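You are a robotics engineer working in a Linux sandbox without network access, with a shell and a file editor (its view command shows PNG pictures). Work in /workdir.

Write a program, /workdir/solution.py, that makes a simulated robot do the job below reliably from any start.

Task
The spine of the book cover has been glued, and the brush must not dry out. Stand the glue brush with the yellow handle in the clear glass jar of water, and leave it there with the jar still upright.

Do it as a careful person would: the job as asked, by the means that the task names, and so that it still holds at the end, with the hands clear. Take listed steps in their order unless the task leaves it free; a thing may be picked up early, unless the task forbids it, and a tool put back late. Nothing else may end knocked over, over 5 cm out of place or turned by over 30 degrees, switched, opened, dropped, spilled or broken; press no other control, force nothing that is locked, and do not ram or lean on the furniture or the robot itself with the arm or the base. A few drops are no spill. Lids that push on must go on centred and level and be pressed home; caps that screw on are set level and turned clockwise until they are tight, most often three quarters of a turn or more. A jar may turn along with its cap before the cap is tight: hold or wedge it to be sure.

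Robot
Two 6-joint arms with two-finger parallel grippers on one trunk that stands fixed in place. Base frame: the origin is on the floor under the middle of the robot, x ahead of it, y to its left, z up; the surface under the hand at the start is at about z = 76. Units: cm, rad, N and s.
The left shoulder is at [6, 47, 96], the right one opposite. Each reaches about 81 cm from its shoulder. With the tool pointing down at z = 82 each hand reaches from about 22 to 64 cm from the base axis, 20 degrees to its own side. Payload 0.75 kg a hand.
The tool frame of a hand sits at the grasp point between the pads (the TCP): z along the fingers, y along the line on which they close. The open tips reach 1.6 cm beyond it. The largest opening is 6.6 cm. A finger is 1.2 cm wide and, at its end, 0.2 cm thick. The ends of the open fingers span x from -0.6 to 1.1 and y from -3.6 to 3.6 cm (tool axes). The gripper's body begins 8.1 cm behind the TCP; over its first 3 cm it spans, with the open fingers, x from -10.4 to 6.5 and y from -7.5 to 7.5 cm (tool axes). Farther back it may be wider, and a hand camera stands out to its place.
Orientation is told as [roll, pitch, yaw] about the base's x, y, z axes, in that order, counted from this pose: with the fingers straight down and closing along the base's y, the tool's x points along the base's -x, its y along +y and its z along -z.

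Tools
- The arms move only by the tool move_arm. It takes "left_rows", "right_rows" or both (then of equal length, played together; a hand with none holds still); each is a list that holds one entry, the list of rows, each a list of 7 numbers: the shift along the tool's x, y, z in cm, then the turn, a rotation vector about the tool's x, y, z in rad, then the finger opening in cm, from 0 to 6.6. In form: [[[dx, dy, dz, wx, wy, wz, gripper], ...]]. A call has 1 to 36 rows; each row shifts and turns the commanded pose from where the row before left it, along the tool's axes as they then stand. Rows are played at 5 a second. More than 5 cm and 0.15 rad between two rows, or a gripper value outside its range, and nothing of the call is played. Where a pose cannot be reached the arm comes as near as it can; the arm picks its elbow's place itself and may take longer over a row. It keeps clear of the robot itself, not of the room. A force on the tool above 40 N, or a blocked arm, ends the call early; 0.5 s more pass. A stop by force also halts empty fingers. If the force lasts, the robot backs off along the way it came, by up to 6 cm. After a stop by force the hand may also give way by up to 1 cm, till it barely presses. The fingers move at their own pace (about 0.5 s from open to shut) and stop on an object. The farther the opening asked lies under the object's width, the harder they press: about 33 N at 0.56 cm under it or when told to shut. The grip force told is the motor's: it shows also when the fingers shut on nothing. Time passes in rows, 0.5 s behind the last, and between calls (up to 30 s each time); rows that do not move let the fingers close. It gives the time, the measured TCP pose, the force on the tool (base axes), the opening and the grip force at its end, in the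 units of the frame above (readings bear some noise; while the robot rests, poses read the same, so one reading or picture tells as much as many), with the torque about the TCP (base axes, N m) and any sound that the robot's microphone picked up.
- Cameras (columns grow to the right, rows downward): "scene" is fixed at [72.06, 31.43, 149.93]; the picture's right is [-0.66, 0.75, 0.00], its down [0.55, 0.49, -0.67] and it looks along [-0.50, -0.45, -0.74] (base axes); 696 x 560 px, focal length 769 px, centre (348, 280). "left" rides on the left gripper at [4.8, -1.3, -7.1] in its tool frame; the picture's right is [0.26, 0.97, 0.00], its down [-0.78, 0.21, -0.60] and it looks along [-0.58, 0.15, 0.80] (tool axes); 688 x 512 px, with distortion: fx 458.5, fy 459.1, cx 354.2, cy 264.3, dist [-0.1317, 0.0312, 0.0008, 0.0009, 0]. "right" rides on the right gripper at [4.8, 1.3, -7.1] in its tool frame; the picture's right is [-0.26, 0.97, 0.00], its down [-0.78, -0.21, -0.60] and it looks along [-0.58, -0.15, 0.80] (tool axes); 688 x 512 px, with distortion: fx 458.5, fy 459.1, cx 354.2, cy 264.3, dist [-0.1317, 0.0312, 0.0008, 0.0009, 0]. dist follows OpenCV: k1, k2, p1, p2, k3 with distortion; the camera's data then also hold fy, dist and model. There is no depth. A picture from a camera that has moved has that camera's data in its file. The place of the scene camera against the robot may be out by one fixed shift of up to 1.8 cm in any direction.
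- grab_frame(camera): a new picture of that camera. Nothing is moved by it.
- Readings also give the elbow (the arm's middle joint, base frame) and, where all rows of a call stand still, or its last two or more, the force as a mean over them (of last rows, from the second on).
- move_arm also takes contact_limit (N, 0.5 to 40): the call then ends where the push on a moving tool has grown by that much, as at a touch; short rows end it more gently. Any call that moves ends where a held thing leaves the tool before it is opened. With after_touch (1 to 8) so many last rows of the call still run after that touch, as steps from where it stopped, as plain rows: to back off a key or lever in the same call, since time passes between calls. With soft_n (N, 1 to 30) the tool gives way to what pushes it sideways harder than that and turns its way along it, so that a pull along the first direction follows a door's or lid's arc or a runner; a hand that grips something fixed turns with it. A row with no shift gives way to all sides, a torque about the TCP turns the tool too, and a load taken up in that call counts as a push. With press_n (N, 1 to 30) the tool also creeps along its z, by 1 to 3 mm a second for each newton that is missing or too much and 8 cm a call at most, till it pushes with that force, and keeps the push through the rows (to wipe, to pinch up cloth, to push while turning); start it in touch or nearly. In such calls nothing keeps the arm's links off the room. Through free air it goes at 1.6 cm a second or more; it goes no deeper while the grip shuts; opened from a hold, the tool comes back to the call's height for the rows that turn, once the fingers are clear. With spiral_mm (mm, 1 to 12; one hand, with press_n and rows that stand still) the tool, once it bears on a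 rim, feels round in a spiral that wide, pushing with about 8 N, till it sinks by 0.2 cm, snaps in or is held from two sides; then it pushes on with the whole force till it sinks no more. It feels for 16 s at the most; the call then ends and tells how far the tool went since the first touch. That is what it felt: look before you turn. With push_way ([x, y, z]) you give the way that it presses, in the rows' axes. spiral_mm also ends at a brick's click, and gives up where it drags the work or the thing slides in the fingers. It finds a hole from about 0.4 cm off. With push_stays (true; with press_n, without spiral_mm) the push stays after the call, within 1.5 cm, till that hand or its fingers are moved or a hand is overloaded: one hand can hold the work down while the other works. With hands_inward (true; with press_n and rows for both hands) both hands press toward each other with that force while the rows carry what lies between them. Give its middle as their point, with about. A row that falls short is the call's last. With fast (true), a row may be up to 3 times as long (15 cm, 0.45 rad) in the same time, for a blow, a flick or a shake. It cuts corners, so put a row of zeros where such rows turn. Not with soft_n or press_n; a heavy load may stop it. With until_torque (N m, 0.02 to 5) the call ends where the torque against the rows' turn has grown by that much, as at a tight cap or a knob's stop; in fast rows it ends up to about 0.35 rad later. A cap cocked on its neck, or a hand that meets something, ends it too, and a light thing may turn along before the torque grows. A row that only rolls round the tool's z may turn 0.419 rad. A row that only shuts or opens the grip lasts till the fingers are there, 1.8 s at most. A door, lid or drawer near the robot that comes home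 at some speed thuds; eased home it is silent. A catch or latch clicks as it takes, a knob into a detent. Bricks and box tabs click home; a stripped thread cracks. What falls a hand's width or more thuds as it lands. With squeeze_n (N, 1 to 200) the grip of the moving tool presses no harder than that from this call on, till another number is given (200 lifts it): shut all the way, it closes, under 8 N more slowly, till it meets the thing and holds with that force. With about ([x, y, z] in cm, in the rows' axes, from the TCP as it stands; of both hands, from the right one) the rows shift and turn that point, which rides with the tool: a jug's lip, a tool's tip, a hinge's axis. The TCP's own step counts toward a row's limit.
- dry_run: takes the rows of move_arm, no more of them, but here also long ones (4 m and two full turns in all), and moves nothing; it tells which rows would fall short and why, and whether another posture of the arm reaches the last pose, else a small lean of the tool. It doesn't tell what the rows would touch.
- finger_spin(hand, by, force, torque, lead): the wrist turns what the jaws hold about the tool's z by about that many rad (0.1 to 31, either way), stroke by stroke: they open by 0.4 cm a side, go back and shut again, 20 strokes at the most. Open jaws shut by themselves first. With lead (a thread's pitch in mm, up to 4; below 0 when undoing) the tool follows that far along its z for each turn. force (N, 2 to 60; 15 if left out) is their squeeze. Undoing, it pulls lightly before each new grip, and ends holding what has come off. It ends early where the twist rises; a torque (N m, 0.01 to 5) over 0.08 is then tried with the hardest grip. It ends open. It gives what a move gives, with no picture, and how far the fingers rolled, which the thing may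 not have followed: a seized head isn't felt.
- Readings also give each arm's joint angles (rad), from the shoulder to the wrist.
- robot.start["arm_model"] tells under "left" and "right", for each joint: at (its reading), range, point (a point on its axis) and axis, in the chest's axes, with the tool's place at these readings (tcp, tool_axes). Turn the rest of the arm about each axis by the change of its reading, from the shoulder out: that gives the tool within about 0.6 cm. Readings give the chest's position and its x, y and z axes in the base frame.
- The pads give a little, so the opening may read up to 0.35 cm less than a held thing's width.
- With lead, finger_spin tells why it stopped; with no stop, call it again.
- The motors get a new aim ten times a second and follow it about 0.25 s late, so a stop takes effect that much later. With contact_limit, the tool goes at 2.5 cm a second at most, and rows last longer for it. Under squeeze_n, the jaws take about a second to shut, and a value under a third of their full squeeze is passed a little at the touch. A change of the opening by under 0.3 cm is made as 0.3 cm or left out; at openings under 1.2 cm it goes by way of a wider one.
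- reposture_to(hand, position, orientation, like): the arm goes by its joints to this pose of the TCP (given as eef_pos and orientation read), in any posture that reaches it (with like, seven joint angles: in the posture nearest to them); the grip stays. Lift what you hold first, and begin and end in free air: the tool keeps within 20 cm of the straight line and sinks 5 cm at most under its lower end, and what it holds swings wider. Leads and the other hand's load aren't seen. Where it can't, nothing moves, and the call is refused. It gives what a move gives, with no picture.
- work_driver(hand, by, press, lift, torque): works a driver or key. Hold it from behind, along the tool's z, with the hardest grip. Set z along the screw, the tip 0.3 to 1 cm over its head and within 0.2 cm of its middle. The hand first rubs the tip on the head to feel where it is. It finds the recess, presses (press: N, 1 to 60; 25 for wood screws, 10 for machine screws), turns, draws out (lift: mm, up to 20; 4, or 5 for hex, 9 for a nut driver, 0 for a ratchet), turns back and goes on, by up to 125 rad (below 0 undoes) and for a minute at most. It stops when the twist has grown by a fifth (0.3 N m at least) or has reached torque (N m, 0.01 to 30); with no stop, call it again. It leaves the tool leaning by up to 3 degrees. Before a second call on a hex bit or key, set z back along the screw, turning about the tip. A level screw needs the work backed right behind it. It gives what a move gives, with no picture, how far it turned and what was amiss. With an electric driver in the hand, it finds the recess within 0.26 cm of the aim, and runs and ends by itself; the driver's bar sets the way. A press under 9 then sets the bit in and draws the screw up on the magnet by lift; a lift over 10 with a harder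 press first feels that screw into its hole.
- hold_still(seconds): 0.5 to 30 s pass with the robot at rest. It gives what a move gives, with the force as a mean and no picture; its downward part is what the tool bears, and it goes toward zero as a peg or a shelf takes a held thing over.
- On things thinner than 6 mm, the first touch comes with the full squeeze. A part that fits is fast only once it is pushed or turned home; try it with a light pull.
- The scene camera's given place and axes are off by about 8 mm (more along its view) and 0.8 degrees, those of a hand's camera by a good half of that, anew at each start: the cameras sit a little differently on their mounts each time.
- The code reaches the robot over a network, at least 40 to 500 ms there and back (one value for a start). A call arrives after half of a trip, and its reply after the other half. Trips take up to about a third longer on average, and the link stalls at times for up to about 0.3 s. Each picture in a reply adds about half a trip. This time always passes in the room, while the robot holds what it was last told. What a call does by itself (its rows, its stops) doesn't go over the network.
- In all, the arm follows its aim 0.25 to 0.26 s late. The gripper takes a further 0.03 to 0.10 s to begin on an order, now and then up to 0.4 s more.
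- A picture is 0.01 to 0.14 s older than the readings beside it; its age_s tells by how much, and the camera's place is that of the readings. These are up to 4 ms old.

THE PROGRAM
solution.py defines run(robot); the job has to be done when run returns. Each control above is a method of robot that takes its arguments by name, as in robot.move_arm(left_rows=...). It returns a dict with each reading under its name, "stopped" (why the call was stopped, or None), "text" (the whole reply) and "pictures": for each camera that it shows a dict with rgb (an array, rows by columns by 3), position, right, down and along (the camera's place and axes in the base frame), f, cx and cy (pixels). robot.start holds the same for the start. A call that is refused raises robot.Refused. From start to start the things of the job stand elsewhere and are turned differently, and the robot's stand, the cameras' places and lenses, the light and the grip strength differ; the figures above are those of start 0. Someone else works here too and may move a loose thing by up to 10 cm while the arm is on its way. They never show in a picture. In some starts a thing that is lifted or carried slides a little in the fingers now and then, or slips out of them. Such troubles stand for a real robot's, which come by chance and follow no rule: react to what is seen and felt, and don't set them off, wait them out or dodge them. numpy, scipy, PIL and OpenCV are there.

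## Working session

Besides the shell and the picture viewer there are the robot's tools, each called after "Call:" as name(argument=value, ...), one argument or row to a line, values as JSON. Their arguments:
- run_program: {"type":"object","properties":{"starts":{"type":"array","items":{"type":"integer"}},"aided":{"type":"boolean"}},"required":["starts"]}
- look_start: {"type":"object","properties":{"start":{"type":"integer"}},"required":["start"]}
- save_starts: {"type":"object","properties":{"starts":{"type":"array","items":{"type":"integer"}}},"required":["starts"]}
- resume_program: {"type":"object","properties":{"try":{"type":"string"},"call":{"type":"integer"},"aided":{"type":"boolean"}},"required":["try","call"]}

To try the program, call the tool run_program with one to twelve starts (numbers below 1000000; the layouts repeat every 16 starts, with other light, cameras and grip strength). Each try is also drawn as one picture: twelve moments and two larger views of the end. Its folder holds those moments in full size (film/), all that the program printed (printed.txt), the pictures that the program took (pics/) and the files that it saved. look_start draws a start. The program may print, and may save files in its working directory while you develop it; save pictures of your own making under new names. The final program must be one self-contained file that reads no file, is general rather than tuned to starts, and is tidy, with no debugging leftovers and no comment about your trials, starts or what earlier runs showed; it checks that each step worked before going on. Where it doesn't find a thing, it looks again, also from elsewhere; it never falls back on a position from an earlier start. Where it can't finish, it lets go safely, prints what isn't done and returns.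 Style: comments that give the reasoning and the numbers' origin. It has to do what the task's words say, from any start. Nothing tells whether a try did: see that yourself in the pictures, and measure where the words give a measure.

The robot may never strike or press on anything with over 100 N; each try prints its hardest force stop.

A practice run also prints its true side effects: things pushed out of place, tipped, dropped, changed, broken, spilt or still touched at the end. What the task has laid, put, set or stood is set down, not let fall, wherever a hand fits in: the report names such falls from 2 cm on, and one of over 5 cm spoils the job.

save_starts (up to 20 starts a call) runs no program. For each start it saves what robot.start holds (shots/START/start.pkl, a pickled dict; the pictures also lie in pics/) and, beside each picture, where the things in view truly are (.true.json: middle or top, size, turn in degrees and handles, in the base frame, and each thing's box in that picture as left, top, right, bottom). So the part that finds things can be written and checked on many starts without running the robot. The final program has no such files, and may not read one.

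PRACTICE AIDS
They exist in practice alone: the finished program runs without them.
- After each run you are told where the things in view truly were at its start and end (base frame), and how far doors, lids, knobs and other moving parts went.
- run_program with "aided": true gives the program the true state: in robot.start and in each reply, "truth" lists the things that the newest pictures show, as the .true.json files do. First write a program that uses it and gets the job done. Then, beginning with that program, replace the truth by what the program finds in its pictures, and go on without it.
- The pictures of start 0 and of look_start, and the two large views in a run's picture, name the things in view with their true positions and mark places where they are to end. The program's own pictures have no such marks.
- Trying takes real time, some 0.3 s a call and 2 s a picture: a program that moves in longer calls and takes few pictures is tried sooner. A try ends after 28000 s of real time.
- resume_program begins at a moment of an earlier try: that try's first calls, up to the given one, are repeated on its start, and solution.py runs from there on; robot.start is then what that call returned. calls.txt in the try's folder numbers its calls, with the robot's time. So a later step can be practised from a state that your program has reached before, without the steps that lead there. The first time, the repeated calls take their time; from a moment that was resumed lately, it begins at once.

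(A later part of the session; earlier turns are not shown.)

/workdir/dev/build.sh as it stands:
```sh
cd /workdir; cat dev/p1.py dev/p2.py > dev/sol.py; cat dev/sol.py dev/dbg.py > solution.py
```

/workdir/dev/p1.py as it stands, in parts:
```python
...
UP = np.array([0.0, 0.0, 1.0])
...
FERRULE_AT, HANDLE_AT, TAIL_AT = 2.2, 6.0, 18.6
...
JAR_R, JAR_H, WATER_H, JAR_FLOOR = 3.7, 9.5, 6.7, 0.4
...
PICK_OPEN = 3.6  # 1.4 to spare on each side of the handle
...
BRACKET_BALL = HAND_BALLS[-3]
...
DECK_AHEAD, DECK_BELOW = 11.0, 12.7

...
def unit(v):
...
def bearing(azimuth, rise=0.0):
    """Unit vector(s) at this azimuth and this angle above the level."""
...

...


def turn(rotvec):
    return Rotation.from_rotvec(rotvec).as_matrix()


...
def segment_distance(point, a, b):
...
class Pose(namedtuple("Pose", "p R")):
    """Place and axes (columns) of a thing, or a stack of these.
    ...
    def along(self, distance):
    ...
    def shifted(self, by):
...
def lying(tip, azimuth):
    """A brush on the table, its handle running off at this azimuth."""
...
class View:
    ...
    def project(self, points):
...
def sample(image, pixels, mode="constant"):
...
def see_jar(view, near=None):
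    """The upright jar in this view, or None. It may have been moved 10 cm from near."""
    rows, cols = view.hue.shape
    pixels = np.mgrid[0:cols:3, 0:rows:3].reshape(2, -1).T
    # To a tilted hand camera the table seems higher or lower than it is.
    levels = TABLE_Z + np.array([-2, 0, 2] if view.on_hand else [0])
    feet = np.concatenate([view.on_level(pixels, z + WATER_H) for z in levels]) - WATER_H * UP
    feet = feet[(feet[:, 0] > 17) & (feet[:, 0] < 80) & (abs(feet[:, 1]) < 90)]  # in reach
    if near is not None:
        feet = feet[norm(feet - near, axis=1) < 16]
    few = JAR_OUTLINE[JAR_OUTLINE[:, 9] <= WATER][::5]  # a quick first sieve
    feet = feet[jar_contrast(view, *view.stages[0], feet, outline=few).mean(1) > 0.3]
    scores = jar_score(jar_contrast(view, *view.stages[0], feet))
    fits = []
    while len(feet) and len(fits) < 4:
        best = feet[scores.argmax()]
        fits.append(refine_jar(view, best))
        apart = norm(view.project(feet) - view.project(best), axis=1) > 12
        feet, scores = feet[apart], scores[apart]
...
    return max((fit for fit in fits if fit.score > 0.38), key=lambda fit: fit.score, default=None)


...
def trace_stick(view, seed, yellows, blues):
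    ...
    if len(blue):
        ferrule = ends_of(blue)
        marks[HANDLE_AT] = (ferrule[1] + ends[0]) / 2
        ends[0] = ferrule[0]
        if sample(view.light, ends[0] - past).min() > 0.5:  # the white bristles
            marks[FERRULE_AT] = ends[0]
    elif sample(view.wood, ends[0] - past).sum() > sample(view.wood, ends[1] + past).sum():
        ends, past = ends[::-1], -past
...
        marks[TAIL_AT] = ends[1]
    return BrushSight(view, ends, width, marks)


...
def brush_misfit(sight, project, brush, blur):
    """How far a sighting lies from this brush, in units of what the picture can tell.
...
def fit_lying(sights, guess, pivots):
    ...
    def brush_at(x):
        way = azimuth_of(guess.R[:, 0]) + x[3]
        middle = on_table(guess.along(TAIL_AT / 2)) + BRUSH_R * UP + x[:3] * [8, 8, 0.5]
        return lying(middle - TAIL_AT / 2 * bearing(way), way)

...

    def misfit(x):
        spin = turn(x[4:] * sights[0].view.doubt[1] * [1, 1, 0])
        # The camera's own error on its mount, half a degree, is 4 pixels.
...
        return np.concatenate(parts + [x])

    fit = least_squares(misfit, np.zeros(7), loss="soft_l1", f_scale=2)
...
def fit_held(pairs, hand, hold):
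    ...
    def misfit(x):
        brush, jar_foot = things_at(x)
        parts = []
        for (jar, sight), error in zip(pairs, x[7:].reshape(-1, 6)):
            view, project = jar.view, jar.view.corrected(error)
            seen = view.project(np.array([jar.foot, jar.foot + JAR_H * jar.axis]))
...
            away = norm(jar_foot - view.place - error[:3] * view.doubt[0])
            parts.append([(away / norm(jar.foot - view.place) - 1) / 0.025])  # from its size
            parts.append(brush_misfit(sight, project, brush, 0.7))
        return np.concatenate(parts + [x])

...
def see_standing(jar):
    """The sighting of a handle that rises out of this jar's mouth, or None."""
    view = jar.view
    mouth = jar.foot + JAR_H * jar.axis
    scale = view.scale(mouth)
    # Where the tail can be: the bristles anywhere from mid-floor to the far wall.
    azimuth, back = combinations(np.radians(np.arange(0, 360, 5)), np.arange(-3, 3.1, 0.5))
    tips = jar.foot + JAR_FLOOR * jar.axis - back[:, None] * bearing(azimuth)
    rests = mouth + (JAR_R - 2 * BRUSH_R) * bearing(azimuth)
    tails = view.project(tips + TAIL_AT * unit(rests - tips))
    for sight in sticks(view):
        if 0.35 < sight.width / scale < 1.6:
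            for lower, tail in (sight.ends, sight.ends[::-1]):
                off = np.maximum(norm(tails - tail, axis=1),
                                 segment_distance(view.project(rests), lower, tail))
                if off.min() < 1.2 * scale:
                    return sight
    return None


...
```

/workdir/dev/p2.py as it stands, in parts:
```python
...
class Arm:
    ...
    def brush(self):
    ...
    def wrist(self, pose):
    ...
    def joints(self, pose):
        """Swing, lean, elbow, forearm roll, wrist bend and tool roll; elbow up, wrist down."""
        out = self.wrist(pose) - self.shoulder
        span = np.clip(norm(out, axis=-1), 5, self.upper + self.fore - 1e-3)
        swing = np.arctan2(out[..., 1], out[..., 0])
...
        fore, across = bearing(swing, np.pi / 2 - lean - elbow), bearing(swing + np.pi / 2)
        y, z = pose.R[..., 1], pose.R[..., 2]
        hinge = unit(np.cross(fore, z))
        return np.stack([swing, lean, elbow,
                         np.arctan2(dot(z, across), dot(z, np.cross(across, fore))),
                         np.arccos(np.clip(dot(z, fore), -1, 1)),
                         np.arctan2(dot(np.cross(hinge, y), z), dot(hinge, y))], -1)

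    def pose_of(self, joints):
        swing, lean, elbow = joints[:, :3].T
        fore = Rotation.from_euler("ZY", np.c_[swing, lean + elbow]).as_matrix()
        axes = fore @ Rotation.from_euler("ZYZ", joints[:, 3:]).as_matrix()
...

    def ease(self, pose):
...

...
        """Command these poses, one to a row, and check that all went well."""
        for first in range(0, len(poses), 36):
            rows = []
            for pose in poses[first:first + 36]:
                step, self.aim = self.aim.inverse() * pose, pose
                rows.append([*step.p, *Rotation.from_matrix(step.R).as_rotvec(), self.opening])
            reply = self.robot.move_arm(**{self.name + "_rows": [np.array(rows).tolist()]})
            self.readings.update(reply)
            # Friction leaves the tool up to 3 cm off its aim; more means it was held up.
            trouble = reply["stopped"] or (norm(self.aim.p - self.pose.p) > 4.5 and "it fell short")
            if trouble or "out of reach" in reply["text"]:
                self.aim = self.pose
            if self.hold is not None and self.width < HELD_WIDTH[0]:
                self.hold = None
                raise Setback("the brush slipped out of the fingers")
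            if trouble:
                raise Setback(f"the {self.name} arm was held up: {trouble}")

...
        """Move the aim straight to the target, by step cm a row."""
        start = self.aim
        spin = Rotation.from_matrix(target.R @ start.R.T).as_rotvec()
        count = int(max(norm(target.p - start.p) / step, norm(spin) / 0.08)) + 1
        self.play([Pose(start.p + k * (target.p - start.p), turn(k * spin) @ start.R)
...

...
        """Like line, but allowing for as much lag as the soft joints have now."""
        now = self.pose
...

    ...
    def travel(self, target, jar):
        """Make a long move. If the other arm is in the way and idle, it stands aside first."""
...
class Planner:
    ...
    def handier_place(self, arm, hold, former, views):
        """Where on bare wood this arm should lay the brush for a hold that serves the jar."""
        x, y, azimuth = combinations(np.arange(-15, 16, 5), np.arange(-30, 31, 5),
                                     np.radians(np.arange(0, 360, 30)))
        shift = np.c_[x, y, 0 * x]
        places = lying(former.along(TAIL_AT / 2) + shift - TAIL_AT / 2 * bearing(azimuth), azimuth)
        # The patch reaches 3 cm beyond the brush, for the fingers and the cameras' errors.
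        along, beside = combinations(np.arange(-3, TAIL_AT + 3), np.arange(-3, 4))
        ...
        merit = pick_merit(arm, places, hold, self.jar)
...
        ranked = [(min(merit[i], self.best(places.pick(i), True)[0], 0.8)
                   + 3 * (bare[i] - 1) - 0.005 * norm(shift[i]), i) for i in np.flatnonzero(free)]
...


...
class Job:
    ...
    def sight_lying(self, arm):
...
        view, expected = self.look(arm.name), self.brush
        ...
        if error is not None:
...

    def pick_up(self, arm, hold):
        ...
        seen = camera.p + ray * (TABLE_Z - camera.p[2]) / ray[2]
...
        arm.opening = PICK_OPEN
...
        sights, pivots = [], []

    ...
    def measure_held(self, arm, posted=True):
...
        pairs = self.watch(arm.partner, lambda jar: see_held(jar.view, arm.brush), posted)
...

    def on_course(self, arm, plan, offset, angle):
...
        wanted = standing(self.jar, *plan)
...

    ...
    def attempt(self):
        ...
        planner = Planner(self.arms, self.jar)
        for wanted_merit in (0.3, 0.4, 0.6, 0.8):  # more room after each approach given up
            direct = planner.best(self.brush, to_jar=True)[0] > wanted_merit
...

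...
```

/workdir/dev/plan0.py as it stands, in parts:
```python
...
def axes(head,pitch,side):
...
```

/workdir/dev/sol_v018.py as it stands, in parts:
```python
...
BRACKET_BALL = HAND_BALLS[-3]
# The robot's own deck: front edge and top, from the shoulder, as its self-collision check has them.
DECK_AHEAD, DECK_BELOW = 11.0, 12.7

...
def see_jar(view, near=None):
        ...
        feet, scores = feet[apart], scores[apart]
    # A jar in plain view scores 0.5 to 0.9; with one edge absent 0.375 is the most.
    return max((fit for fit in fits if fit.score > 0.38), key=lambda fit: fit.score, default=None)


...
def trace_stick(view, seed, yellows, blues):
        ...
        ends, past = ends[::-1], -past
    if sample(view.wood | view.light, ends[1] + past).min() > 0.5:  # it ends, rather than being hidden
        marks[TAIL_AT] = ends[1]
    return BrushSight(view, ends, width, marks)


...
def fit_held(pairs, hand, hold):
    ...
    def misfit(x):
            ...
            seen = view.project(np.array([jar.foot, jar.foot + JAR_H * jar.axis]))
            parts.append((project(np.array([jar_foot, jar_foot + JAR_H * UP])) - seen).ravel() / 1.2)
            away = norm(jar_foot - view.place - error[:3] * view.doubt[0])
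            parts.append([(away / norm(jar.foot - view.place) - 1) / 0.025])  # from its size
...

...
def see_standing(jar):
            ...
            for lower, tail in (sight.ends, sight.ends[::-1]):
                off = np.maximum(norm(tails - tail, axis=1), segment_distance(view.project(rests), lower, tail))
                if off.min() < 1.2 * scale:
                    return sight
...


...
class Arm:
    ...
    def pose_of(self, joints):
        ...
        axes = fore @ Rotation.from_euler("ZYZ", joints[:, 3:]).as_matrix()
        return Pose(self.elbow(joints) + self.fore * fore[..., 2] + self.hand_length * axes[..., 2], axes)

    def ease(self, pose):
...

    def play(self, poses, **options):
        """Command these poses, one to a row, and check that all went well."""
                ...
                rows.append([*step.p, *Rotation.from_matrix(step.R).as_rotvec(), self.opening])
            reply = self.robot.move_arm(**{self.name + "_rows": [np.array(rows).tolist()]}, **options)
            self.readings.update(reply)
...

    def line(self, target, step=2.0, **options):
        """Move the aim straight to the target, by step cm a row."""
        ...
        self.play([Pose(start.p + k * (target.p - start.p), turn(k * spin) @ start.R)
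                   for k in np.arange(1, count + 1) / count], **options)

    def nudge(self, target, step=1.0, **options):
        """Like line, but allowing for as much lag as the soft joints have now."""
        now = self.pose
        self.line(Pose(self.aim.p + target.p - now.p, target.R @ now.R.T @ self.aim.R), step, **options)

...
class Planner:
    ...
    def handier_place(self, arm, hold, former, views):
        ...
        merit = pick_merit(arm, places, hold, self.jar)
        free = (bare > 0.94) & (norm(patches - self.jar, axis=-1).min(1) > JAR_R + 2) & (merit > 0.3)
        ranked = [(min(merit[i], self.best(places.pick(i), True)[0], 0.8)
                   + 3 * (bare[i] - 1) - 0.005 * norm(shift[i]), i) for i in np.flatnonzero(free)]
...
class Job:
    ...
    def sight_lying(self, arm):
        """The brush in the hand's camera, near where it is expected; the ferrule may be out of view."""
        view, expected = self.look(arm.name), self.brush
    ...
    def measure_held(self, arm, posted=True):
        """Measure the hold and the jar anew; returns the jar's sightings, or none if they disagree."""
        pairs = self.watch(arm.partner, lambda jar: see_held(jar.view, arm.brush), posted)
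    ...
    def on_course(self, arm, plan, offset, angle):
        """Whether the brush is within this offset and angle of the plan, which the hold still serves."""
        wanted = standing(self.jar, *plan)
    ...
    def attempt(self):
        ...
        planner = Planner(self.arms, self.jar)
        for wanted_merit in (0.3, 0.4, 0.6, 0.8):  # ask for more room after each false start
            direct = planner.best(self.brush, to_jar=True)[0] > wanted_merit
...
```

```bash
cd /workdir && python3 - <<'E'
def sub(path, pairs):
    s=open(path).read()
    for a,b in pairs:
        if b in s and a not in s: continue
        assert s.count(a)==1,(path,a,s.count(a))
        s=s.replace(a,b)
    open(path,'w').write(s)
sub('dev/p1.py',[
("""    if sample(view.wood | view.light, ends[1] + past).min() > 0.5:  # it ends, rather than being hidden
""","""    if sample(view.wood | view.light, ends[1] + past).min() > 0.5:  # a true end, not a hidden one
"""),
("""        # The camera's own error on its mount, half a degree, is 4 pixels.
        parts = [brush_misfit(s, lambda q, s=s, c=c: s.view.project(c + (q - c) @ spin), brush_at(x), 4)
                 for s, c in zip(sights, pivots)]
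        return np.concatenate(parts + [x])
""","""        # The camera's own error on its mount, half a degree, is 4 pixels.
        parts = [brush_misfit(sight, projection(sight.view, pivot, spin), brush_at(x), 4)
                 for sight, pivot in zip(sights, pivots)]
        return np.concatenate(parts + [x])
"""),
("""        return lying(middle - TAIL_AT / 2 * bearing(way), way)

    def misfit(x):
""","""        return lying(middle - TAIL_AT / 2 * bearing(way), way)

    def projection(view, pivot, spin):
        return lambda points: view.project(pivot + (points - pivot) @ spin)

    def misfit(x):
"""),
("""            parts.append((project(np.array([jar_foot, jar_foot + JAR_H * UP])) - seen).ravel() / 1.2)
""","""            shown = project(np.array([jar_foot, jar_foot + JAR_H * UP]))
            parts.append((shown - seen).ravel() / 1.2)  # the outline is good to about a pixel
"""),
("""                off = np.maximum(norm(tails - tail, axis=1), segment_distance(view.project(rests), lower, tail))
""","""                off = np.maximum(norm(tails - tail, axis=1),
                                 segment_distance(view.project(rests), lower, tail))
"""),
("""    # A jar in plain view scores 0.5 to 0.9; with one edge absent 0.375 is the most.
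""","""    # All four edges must show: with one absent, the score is 0.375 at the most.
"""),
("""# The robot's own deck: front edge and top, from the shoulder, as its self-collision check has them.
""","""# The robot's deck: front edge and top, from the shoulder, as its self-collision check has them.
"""),
])
sub('dev/p2.py',[
("""        out = self.wrist(pose) - self.shoulder
        span = np.clip(norm(out, axis=-1), 5, self.upper + self.fore - 1e-3)
        swing = np.arctan2(out[..., 1], out[..., 0])
        lean = np.arccos(unit(out)[..., 2]) - np.arccos(
            (self.upper ** 2 + span ** 2 - self.fore ** 2) / (2 * self.upper * span))
        elbow = np.arccos((span ** 2 - self.upper ** 2 - self.fore ** 2) / (2 * self.upper * self.fore))
""","""        out = self.wrist(pose) - self.shoulder
        span = np.clip(norm(out, axis=-1), 5, self.upper + self.fore - 1e-3)
        swing = np.arctan2(out[..., 1], out[..., 0])
        lean = np.arccos(unit(out)[..., 2]) - corner(self.upper, span, self.fore)
        elbow = np.pi - corner(self.upper, self.fore, span)
"""),
("""        return Pose(self.elbow(joints) + self.fore * fore[..., 2] + self.hand_length * axes[..., 2], axes)
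""","""        wrist = self.elbow(joints) + self.fore * fore[..., 2]
        return Pose(wrist + self.hand_length * axes[..., 2], axes)
"""),
("""    def play(self, poses, **options):""","""    def play(self, poses):"""),
("""np.array(rows).tolist()]}, **options)""","""np.array(rows).tolist()]})"""),
("""    def line(self, target, step=2.0, **options):""","""    def line(self, target, step=2.0):"""),
("""for k in np.arange(1, count + 1) / count], **options)""","""for k in np.arange(1, count + 1) / count])"""),
("""    def nudge(self, target, step=1.0, **options):""","""    def nudge(self, target, step=1.0):"""),
("""target.R @ now.R.T @ self.aim.R), step, **options)""","""target.R @ now.R.T @ self.aim.R), step)"""),
("""        free = (bare > 0.94) & (norm(patches - self.jar, axis=-1).min(1) > JAR_R + 2) & (merit > 0.3)
""","""        off_jar = norm(patches - self.jar, axis=-1).min(1) > JAR_R + 2
        free = (bare > 0.94) & off_jar & (merit > 0.3)
"""),
('''"""The brush in the hand's camera, near where it is expected; the ferrule may be out of view."""''',
 '''"""The brush in the hand's camera, near where it is expected; its ferrule may not show."""'''),
("""        arm.opening = PICK_OPEN
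        arm.travel(hover.shifted(np.clip((self.brush.along(11) - seen) @ way, -8, 8) * way), self.jar)
""","""        stand_off = np.clip((self.brush.along(11) - seen) @ way, -8, 8)
        arm.opening = PICK_OPEN
        arm.travel(hover.shifted(stand_off * way), self.jar)
"""),
('''"""Measure the hold and the jar anew; returns the jar's sightings, or none if they disagree."""''',
 '''"""Measure the hold and the jar anew; returns the jar's sightings, if the views agree."""'''),
('''"""Whether the brush is within this offset and angle of the plan, which the hold still serves."""''',
 '''"""Whether the brush is within this offset and angle of a plan that is still good."""'''),
("# ask for more room after each false start","# more room after each approach given up"),
])
sub('dev/p1.py',[("""def turn(rotvec):
""",'''def corner(a, b, opposite):
    """A triangle's angle between its sides a and b."""
    return np.arccos((a ** 2 + b ** 2 - opposite ** 2) / (2 * a * b))


def turn(rotvec):
''')]) if 'def corner' not in open('dev/p1.py').read() else None
E
sh dev/build.sh; cp dev/sol.py solution.py; cp dev/sol.py dev/sol_v020.py
awk 'length>100{print FNR": "length": "$0}' solution.py; grep -n "options\|dbg\|truth\|open(\|pickle" solution.py; python3 -c "import ast;ast.parse(open('solution.py').read());print('ok')"; grep -n "\.line(\|\.nudge(\|\.play(" solution.py | cut -c1-130; diff dev/sol_v018.py solution.py | grep -c '^[<>]'
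```

```text
286:        options = dict(initial_simplex=np.r_[[x], x + 0.6 * np.eye(5)], xatol=0.03, fatol=1e-3)
287:        x = minimize(cost, x, stage, "Nelder-Mead", options=options).x
912:        options = []
918:            options.append((merit.max(), arm, self.holds.pick(merit.argmax())))
919:        return max(options, key=lambda option: option[0])
ok
718:        self.play([Pose(start.p + k * (target.p - start.p), turn(k * spin) @ start.R)
724:        self.line(Pose(self.aim.p + target.p - now.p, target.R @ now.R.T @ self.aim.R), step)
764:            self.partner.play(self.partner.route(self.partner.lookout(*ASIDE), jar) or [])
768:        self.play(poses)
772:        self.play([self.aim] * rows)
785:            self.line(self.aim.shifted(-step * UP), step / 1.5)
795:                self.line(self.aim.shifted(step * UP))
802:            self.line(self.within_reach(self.aim.shifted(lift * UP)), 1.5)
1039:            arm.line((self.brush * hold.inverse()).shifted(height * UP), 1.5)
1044:            arm.line(arm.aim.shifted(self.brush.R @ [0, sink, -beside]), 0.7)
1073:        arm.line(hand.shifted(5 * UP))
1074:        arm.nudge(hand.shifted(1.6 * UP))
1141:                arm.nudge(brush * arm.hold.inverse())
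1152:        arm.nudge(over_mouth(standing(self.jar, *plan), self.jar, -1.5) * arm.hold.inverse(), 0.6)
1157:        arm.nudge(floor.shifted(2.5 * UP), 0.6)
1162:                arm.nudge(floor.shifted(height * UP), 0.6)
1175:                arm.line(arm.within_reach(arm.aim.shifted(3 * UP - 6 * onto)), 1.0)
1176:                arm.line(arm.within_reach(arm.aim.shifted(10 * UP - 4 * onto)))
58
```

Call:
run_program(
  starts=[136,137,138,139,140,141,142,143,144,145,146,147],
)

```text
start 136: the program ran to its end; ended at 148 s after 81 calls; force stops 0; side effects: none; picture: runs/020_start136/film.png
truly, at the start (base frame, cm): glue brush middle [40.4, -39.4, 76.4], turned 155.0 degrees; water jar middle [35.5, -3.4, 80.8], turned -42.0 degrees; eraser middle [53.0, -39.0, 76.6], turned -65.0 degrees; pencil middle [58.5, -37.5, 76.4], turned -96.0 degrees; grey board middle [54.5, -55.5, 76.1], turned -4.0 degrees; cotton rag middle [54.6, 27.4, 77.0], its own corners [[58.4, 31.8, 76.1], [63.7, 25.4, 76.1], [48.1, 19.3, 76.1], [50.7, 30.1, 76.5]], 64% lying open; bone folder middle [55.4, -19.8, 76.3], turned -78.0 degrees
truly, at the end (base frame, cm): glue brush middle [37.4, -4.2, 84.2], turned 163.0 degrees; water jar middle [35.5, -3.4, 80.8], turned -42.0 degrees; grey board middle [54.5, -55.5, 76.1], turned -4.0 degrees; eraser middle [53.0, -39.0, 76.6], turned -65.0 degrees; sponge middle [56.5, 13.0, 77.5]; cotton rag middle [54.6, 27.4, 77.0], its own corners [[58.4, 31.8, 76.1], [63.7, 25.4, 76.1], [48.1, 19.3, 76.1], [50.7, 30.1, 76.5]], 64% lying open; pencil middle [58.5, -37.5, 76.4], turned -96.0 degrees; glue pot middle [55.5, -1.5, 78.3], turned -90.0 degrees; iron weight middle [67.8, -68.8, 79.9], turned -90.0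 degrees
truly, parts that move: fifth signature turns from 0 (shut) to 175 (open) degrees: -0 at the start, -0 to -0 on the way, -0 at the end; third signature turns from 0 (shut) to 175 (open) degrees: -0 at the start, -0 to -0 on the way, -0 at the end; fourth signature turns from 0 (shut) to 175 (open) degrees: -0 at the start, -0 to -0 on the way, -0 at the end; second signature turns from 0 (shut) to 175 (open) degrees: -0 at the start, -0 to -0 on the way, -0 at the end; cover spine turns from 90 (shut) to 0 (open) degrees: -0 at the start, -0 to -0 on the way, -0 at the end; front board turns from 90 (shut) to 0 (open) degrees: 0 at the start, 0 to 0 on the way, 0 at the end
Setback: the brush slipped out of the fingers.
Done: the brush stands in the upright jar.

start 137: the program ran to its end; ended at 100 s after 67 calls; force stops 0; side effects: none; picture: runs/020_start137/film.png
truly, at the start (base frame, cm): glue brush middle [48.5, -7.5, 76.4], turned -77.0 degrees; water jar middle [48.8, 17.1, 80.8], turned -141.0 degrees; eraser middle [58.0, -4.0, 76.6], turned -65.0 degrees; grey board middle [59.5, -20.5, 76.1], turned -4.0 degrees; bone folder middle [60.4, 15.2, 76.3], turned -78.0 degrees; pencil middle [63.5, -2.5, 76.4], turned -96.0 degrees; glue pot middle [60.5, 33.5, 78.3], turned -90.0 degrees
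truly, at the end (base frame, cm): glue brush middle [50.6, 18.2, 84.2], turned -149.0 degrees; water jar middle [48.8, 17.1, 80.8], turned -141.0 degrees; sponge middle [61.5, 48.0, 77.5]; cotton rag middle [59.6, 62.4, 77.0], its own corners [[63.4, 66.8, 76.1], [68.7, 60.5, 76.1], [53.1, 54.3, 76.1], [55.7, 65.1, 76.5]], 64% lying open; glue pot middle [60.5, 33.5, 78.3], turned -90.0 degrees; eraser middle [58.0, -4.0, 76.6], turned -65.0 degrees
truly, parts that move: cover spine turns from 90 (shut) to 0 (open) degrees: -0 at the start, -0 to -0 on the way, -0 at the end; front board turns from 90 (shut) to 0 (open) degrees: 0 at the start, 0 to 0 on the way, 0 at the end; third signature turns from 0 (shut) to 175 (open) degrees: -0 at the start, -0 to -0 on the way, -0 at the end; fifth signature turns from 0 (shut) to 175 (open) degrees: -0 at the start, -0 to -0 on the way, -0 at the end; second signature turns from 0 (shut) to 175 (open) degrees: -0 at the start, -0 to -0 on the way, -0 at the end
Setback: the brush has moved.
Done: the brush stands in the upright jar.

start 138: the program ran to its end; ended at 83 s after 53 calls; force stops 0; side effects: none; picture: runs/020_start138/film.png
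truly, at the start (base frame, cm): glue brush middle [31.2, -14.0, 76.4], turned 165.0 degrees; water jar middle [32.2, 11.6, 80.8], turned 114.0 degrees; eraser middle [53.0, -9.0, 76.6], turned -65.0 degrees; grey board middle [54.5, -25.5, 76.1], turned -4.0 degrees; pencil middle [58.5, -7.5, 76.4], turned -96.0 degrees; bone folder middle [55.5, 10.2, 76.3], turned -78.0 degrees; glue pot middle [55.5, 28.5, 78.3], turned -90.0 degrees
truly, at the end (base frame, cm): glue brush middle [34.1, 12.3, 84.2], turned -155.0 degrees; water jar middle [32.2, 11.6, 80.8], turned 114.0 degrees; glue pot middle [55.5, 28.5, 78.3], turned -90.0 degrees; sponge middle [56.5, 43.0, 77.5]; ruler middle [53.0, -66.0, 76.1], turned -88.0 degrees; bone folder middle [55.5, 10.2, 76.3], turned -78.0 degrees; foil sheet middle [67.4, 26.4, 76.1], its own corners [[62.6, 34.0, 76.1], [62.3, 19.0, 76.0], [72.3, 18.9, 76.0], [72.6, 33.8, 76.1]], 100% lying open; cotton rag middle [54.6, 57.4, 77.0], its own corners [[58.4, 61.8, 76.1], [63.7, 55.4, 76.1], [48.1, 49.3, 76.1], [50.7, 60.1, 76.5]], 64% lying open; grey board middle [54.5, -25.5, 76.1], turned -4.0 degrees; iron weight middle [67.8, -38.8, 79.9], turned -90.0 degrees
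truly, parts that move: cover spine turns from 90 (shut) to 0 (open) degrees: -0 at the start, -0 to -0 on the way, -0 at the end; fifth signature turns from 0 (shut) to 175 (open) degrees: -0 at the start, -0 to -0 on the way, -0 at the end; third signature turns from 0 (shut) to 175 (open) degrees: -0 at the start, -0 to -0 on the way, -0 at the end; fourth signature turns from 0 (shut) to 175 (open) degrees: -0 at the start, -0 to -0 on the way, -0 at the end; second signature turns from 0 (shut) to 175 (open) degrees: -0 at the start, -0 to -0 on the way, -0 at the end; press platen slides from 0 (shut) to 65 (open) mm: 0 at the start, 0 to 0 on the way, 0 at the end
Done: the brush stands in the upright jar.

start 139: the program ran to its end; ended at 71 s after 52 calls; force stops 0; side effects: none; picture: runs/020_start139/film.png
truly, at the start (base frame, cm): glue brush middle [35.0, -4.5, 76.4], turned 122.0 degrees; water jar middle [50.7, 39.0, 80.8], turned -111.0 degrees; eraser middle [63.0, 1.0, 76.6], turned -65.0 degrees
truly, at the end (base frame, cm): glue brush middle [51.9, 37.3, 84.2], turned 122.0 degrees; water jar middle [50.7, 39.0, 80.8], turned -111.0 degrees; sponge middle [66.5, 53.0, 77.5]; glue pot middle [65.5, 38.5, 78.3], turned -90.0 degrees; cotton rag middle [64.6, 67.4, 77.0], its own corners [[68.4, 71.8, 76.1], [73.7, 65.4, 76.1], [58.1, 59.3, 76.1], [60.7, 70.1, 76.5]], 64% lying open
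Done: the brush stands in the upright jar.

start 140: the program ran to its end; ended at 73 s after 55 calls; force stops 0; side effects: none; picture: runs/020_start140/film.png
truly, at the start (base frame, cm): glue brush middle [31.9, -10.4, 76.4], turned -24.0 degrees; water jar middle [42.0, 6.4, 80.8], turned 60.0 degrees; bone folder middle [60.4, 5.2, 76.3], turned -78.0 degrees; glue pot middle [60.5, 23.5, 78.3], turned -90.0 degrees; eraser middle [58.0, -14.0, 76.6], turned -65.0 degrees
truly, at the end (base frame, cm): glue brush middle [42.6, 4.4, 84.2], turned 101.0 degrees; water jar middle [42.0, 6.4, 80.8], turned 60.0 degrees; cotton rag middle [59.6, 52.4, 77.0], its own corners [[63.4, 56.8, 76.1], [68.7, 50.5, 76.1], [53.1, 44.3, 76.1], [55.7, 55.1, 76.5]], 64% lying open; sponge middle [61.5, 38.0, 77.5]; bone folder middle [60.4, 5.2, 76.3], turned -78.0 degrees
truly, parts that move: front board turns from 90 (shut) to 0 (open) degrees: 0 at the start, 0 to 0 on the way, 0 at the end
Done: the brush stands in the upright jar.

start 141: the program ran to its end; ended at 65 s after 50 calls; force stops 0; side effects: none; picture: runs/020_start141/film.png
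truly, at the start (base frame, cm): glue brush middle [36.4, -13.9, 76.4], turned -67.0 degrees; water jar middle [39.2, 11.3, 80.8], turned -16.0 degrees; grey board middle [54.5, -15.5, 76.1], turned -4.0 degrees; bone folder middle [55.4, 20.2, 76.3], turned -78.0 degrees; eraser middle [53.0, 1.0, 76.6], turned -65.0 degrees; pencil middle [58.5, 2.5, 76.4], turned -96.0 degrees; glue pot middle [55.5, 38.5, 78.3], turned -90.0 degrees
truly, at the end (base frame, cm): glue brush middle [38.2, 9.5, 84.2], turned 55.0 degrees; water jar middle [39.2, 11.3, 80.8], turned -16.0 degrees; sponge middle [56.5, 53.0, 77.5]; grey board middle [54.5, -15.5, 76.1], turned -4.0 degrees; glue pot middle [55.5, 38.5, 78.3], turned -90.0 degrees; eraser middle [53.0, 1.0, 76.6], turned -65.0 degrees; cotton rag middle [54.6, 67.4, 77.0], its own corners [[58.4, 71.8, 76.1], [63.7, 65.5, 76.1], [48.1, 59.3, 76.1], [50.7, 70.1, 76.5]], 64% lying open; pencil middle [58.5, 2.5, 76.4], turned -96.0 degrees; iron weight middle [67.8, -28.8, 79.9], turned -90.0 degrees
truly, parts that move: press platen slides from 0 (shut) to 65 (open) mm: 0 at the start, 0 to 0 on the way, 0 at the end; press screw turns from 0 (shut) to 2925 (open) degrees: 0 at the start, 0 to 0 on the way, 0 at the end; cover spine turns from 90 (shut) to 0 (open) degrees: -0 at the start, -0 to -0 on the way, -0 at the end; front board turns from 90 (shut) to 0 (open) degrees: 0 at the start, 0 to 0 on the way, 0 at the end
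Done: the brush stands in the upright jar.

start 142: the program ran to its end; ended at 68 s after 49 calls; force stops 0; side effects: none; picture: runs/020_start142/film.png
truly, at the start (base frame, cm): glue brush middle [28.1, -0.9, 76.4], turned -87.0 degrees; water jar middle [33.7, 25.4, 80.8], turned -51.0 degrees; glue pot middle [55.5, 28.5, 78.3], turned -90.0 degrees; sponge middle [56.5, 43.0, 77.5]; eraser middle [53.0, -9.0, 76.6], turned -65.0 degrees; bone folder middle [55.5, 10.2, 76.3], turned -78.0 degrees; pencil middle [58.5, -7.5, 76.4], turned -96.0 degrees; cotton rag middle [54.6, 57.4, 77.0], its own corners [[58.4, 61.8, 76.1], [63.7, 55.4, 76.1], [48.1, 49.3, 76.1], [50.7, 60.1, 76.5]], 64% lying open; foil sheet middle [67.4, 26.4, 76.1], its own corners [[62.6, 34.0, 76.1], [62.3, 19.0, 76.0], [72.3, 18.9, 76.0], [72.6, 33.8, 76.1]], 100% lying open
truly, at the end (base frame, cm): glue brush middle [32.4, 23.8, 84.1], turned 51.0 degrees; water jar middle [33.7, 25.4, 80.8], turned -51.0 degrees; bone folder middle [55.5, 10.2, 76.3], turned -78.0 degrees; cotton rag middle [54.6, 57.4, 77.0], its own corners [[58.4, 61.8, 76.1], [63.7, 55.4, 76.1], [48.1, 49.3, 76.1], [50.7, 60.1, 76.5]], 64% lying open; sponge middle [56.5, 43.0, 77.5]; glue pot middle [55.5, 28.5, 78.3], turned -90.0 degrees
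Done: the brush stands in the upright jar.

start 143: the program ran to its end; ended at 111 s after 68 calls; force stops 0; side effects: none; picture: runs/020_start143/film.png
truly, at the start (base frame, cm): glue brush middle [36.5, 2.2, 76.4], turned 166.0 degrees; water jar middle [35.7, 18.6, 80.8], turned -146.0 degrees; eraser middle [53.0, -9.0, 76.6], turned -65.0 degrees; bone folder middle [55.5, 10.2, 76.3], turned -78.0 degrees; pencil middle [58.5, -7.5, 76.4], turned -96.0 degrees
truly, at the end (base frame, cm): glue brush middle [36.3, 16.6, 84.2], turned 99.0 degrees; water jar middle [35.7, 18.6, 80.8], turned -146.0 degrees; eraser middle [53.0, -9.0, 76.6], turned -65.0 degrees; cotton rag middle [54.6, 57.4, 77.0], its own corners [[58.4, 61.8, 76.1], [63.7, 55.4, 76.1], [48.1, 49.3, 76.1], [50.7, 60.1, 76.5]], 64% lying open; sponge middle [56.5, 43.0, 77.5]; pencil middle [58.5, -7.5, 76.4], turned -96.0 degrees; bone folder middle [55.5, 10.2, 76.3], turned -78.0 degrees; grey board middle [54.5, -25.5, 76.1], turned -4.0 degrees; glue pot middle [55.5, 28.5, 78.3], turned -90.0 degrees
truly, parts that move: cover spine turns from 90 (shut) to 0 (open) degrees: -0 at the start, -0 to -0 on the way, -0 at the end; front board turns from 90 (shut) to 0 (open) degrees: 0 at the start, 0 to 0 on the way, 0 at the end
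Setback: the brush has moved.
Done: the brush stands in the upright jar.

start 144: the program ran to its end; ended at 82 s after 55 calls; force stops 0; side effects: none; picture: runs/020_start144/film.png
truly, at the start (base frame, cm): glue brush middle [38.4, -13.3, 76.4], turned -157.0 degrees; water jar middle [43.3, 13.0, 80.8], turned 11.0 degrees; eraser middle [58.0, -9.0, 76.6], turned -65.0 degrees; bone folder middle [60.5, 10.2, 76.3], turned -78.0 degrees; grey board middle [59.5, -25.5, 76.1], turned -4.0 degrees; glue pot middle [60.5, 28.5, 78.3], turned -90.0 degrees; pencil middle [63.5, -7.5, 76.4], turned -96.0 degrees
truly, at the end (base frame, cm): glue brush middle [45.0, 14.2, 84.2], turned -149.0 degrees; water jar middle [43.3, 13.0, 80.8], turned 11.0 degrees; ruler middle [58.0, -66.0, 76.1], turned -88.0 degrees
truly, parts that move: front board turns from 90 (shut) to 0 (open) degrees: 0 at the start, 0 to 0 on the way, 0 at the end
Done: the brush stands in the upright jar.

start 145: the program ran to its end; ended at 75 s after 54 calls; force stops 0; side effects: none; picture: runs/020_start145/film.png
truly, at the start (base frame, cm): glue brush middle [30.3, -6.2, 76.4], turned -27.0 degrees; water jar middle [44.0, 9.5, 80.8], turned -46.0 degrees; eraser middle [53.0, -9.0, 76.6], turned -65.0 degrees; bone folder middle [55.5, 10.2, 76.3], turned -78.0 degrees; pencil middle [58.5, -7.5, 76.4], turned -96.0 degrees; grey board middle [54.5, -25.5, 76.1], turned -4.0 degrees; glue pot middle [55.5, 28.5, 78.3], turned -90.0 degrees
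truly, at the end (base frame, cm): glue brush middle [42.6, 8.0, 84.2], turned 46.0 degrees; water jar middle [44.0, 9.5, 80.8], turned -46.0 degrees; eraser middle [53.0, -9.0, 76.6], turned -65.0 degrees; pencil middle [58.5, -7.5, 76.4], turned -96.0 degrees; grey board middle [54.5, -25.5, 76.1], turned -4.0 degrees; bone folder middle [55.5, 10.2, 76.3], turned -78.0 degrees; cotton rag middle [54.6, 57.4, 77.0], its own corners [[58.4, 61.8, 76.1], [63.7, 55.4, 76.1], [48.1, 49.3, 76.1], [50.7, 60.1, 76.5]], 64% lying open; sponge middle [56.5, 43.0, 77.5]; glue pot middle [55.5, 28.5, 78.3], turned -90.0 degrees; book cover middle [80.2, -8.6, 76.1], turned -90.0 degrees; cover spine middle [80.0, 0.0, 76.1], turned to -0.0 degrees (shut 90.0, open 0.0)
truly, parts that move: cover spine turns from 90 (shut) to 0 (open) degrees: -0 at the start, -0 to -0 on the way, -0 at the end; front board turns from 90 (shut) to 0 (open) degrees: 0 at the start, 0 to 0 on the way, 0 at the end
Done: the brush stands in the upright jar.

start 146: the program ran to its end; ended at 200 s after 102 calls; force stops 0; side effects: none; picture: runs/020_start146/film.png
truly, at the start (base frame, cm): glue brush middle [29.6, -10.0, 76.4], turned 10.0 degrees; water jar middle [40.3, 6.3, 80.8], turned 122.0 degrees; glue pot middle [55.5, 18.5, 78.3], turned -90.0 degrees; eraser middle [53.0, -19.0, 76.6], turned -65.0 degrees; bone folder middle [55.4, 0.2, 76.3], turned -78.0 degrees; sponge middle [56.5, 33.0, 77.5]; pencil middle [58.5, -17.5, 76.4], turned -96.0 degrees; grey board middle [54.5, -35.5, 76.1], turned -4.0 degrees
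truly, at the end (base frame, cm): glue brush middle [40.1, 8.4, 84.2], turned -90.0 degrees; water jar middle [40.3, 6.3, 80.8], turned 122.0 degrees; glue pot middle [55.5, 18.5, 78.3], turned -90.0 degrees; grey board middle [54.5, -35.5, 76.1], turned -4.0 degrees; bone folder middle [55.4, 0.2, 76.3], turned -78.0 degrees; ruler middle [53.0, -76.0, 76.1], turned -88.0 degrees; foil sheet middle [67.4, 16.5, 76.1], its own corners [[62.6, 24.0, 76.1], [62.3, 9.1, 76.0], [72.3, 8.9, 76.0], [72.5, 23.9, 76.1]], 100% lying open; iron weight middle [67.8, -48.8, 79.9], turned -90.0 degrees
truly, parts that move: front board turns from 90 (shut) to 0 (open) degrees: 0 at the start, 0 to 0 on the way, 0 at the end
Setback: the brush has moved.
Setback: the brush slipped out of the fingers.
Done: the brush stands in the upright jar.

start 147: the program ran to its end; ended at 76 s after 54 calls; force stops 0; side effects: none; picture: runs/020_start147/film.png
truly, at the start (base frame, cm): glue brush middle [41.3, -7.7, 76.4], turned 108.0 degrees; water jar middle [38.3, 16.3, 80.8], turned 127.0 degrees; eraser middle [58.0, -4.0, 76.6], turned -65.0 degrees
truly, at the end (base frame, cm): glue brush middle [39.8, 17.9, 84.3], turned -140.0 degrees; water jar middle [38.3, 16.3, 80.8], turned 127.0 degrees; glue pot middle [60.5, 33.5, 78.3], turned -90.0 degrees; ruler middle [58.0, -61.0, 76.1], turned -88.0 degrees; bone folder middle [60.5, 15.2, 76.3], turned -78.0 degrees
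Done: the brush stands in the upright jar.
```

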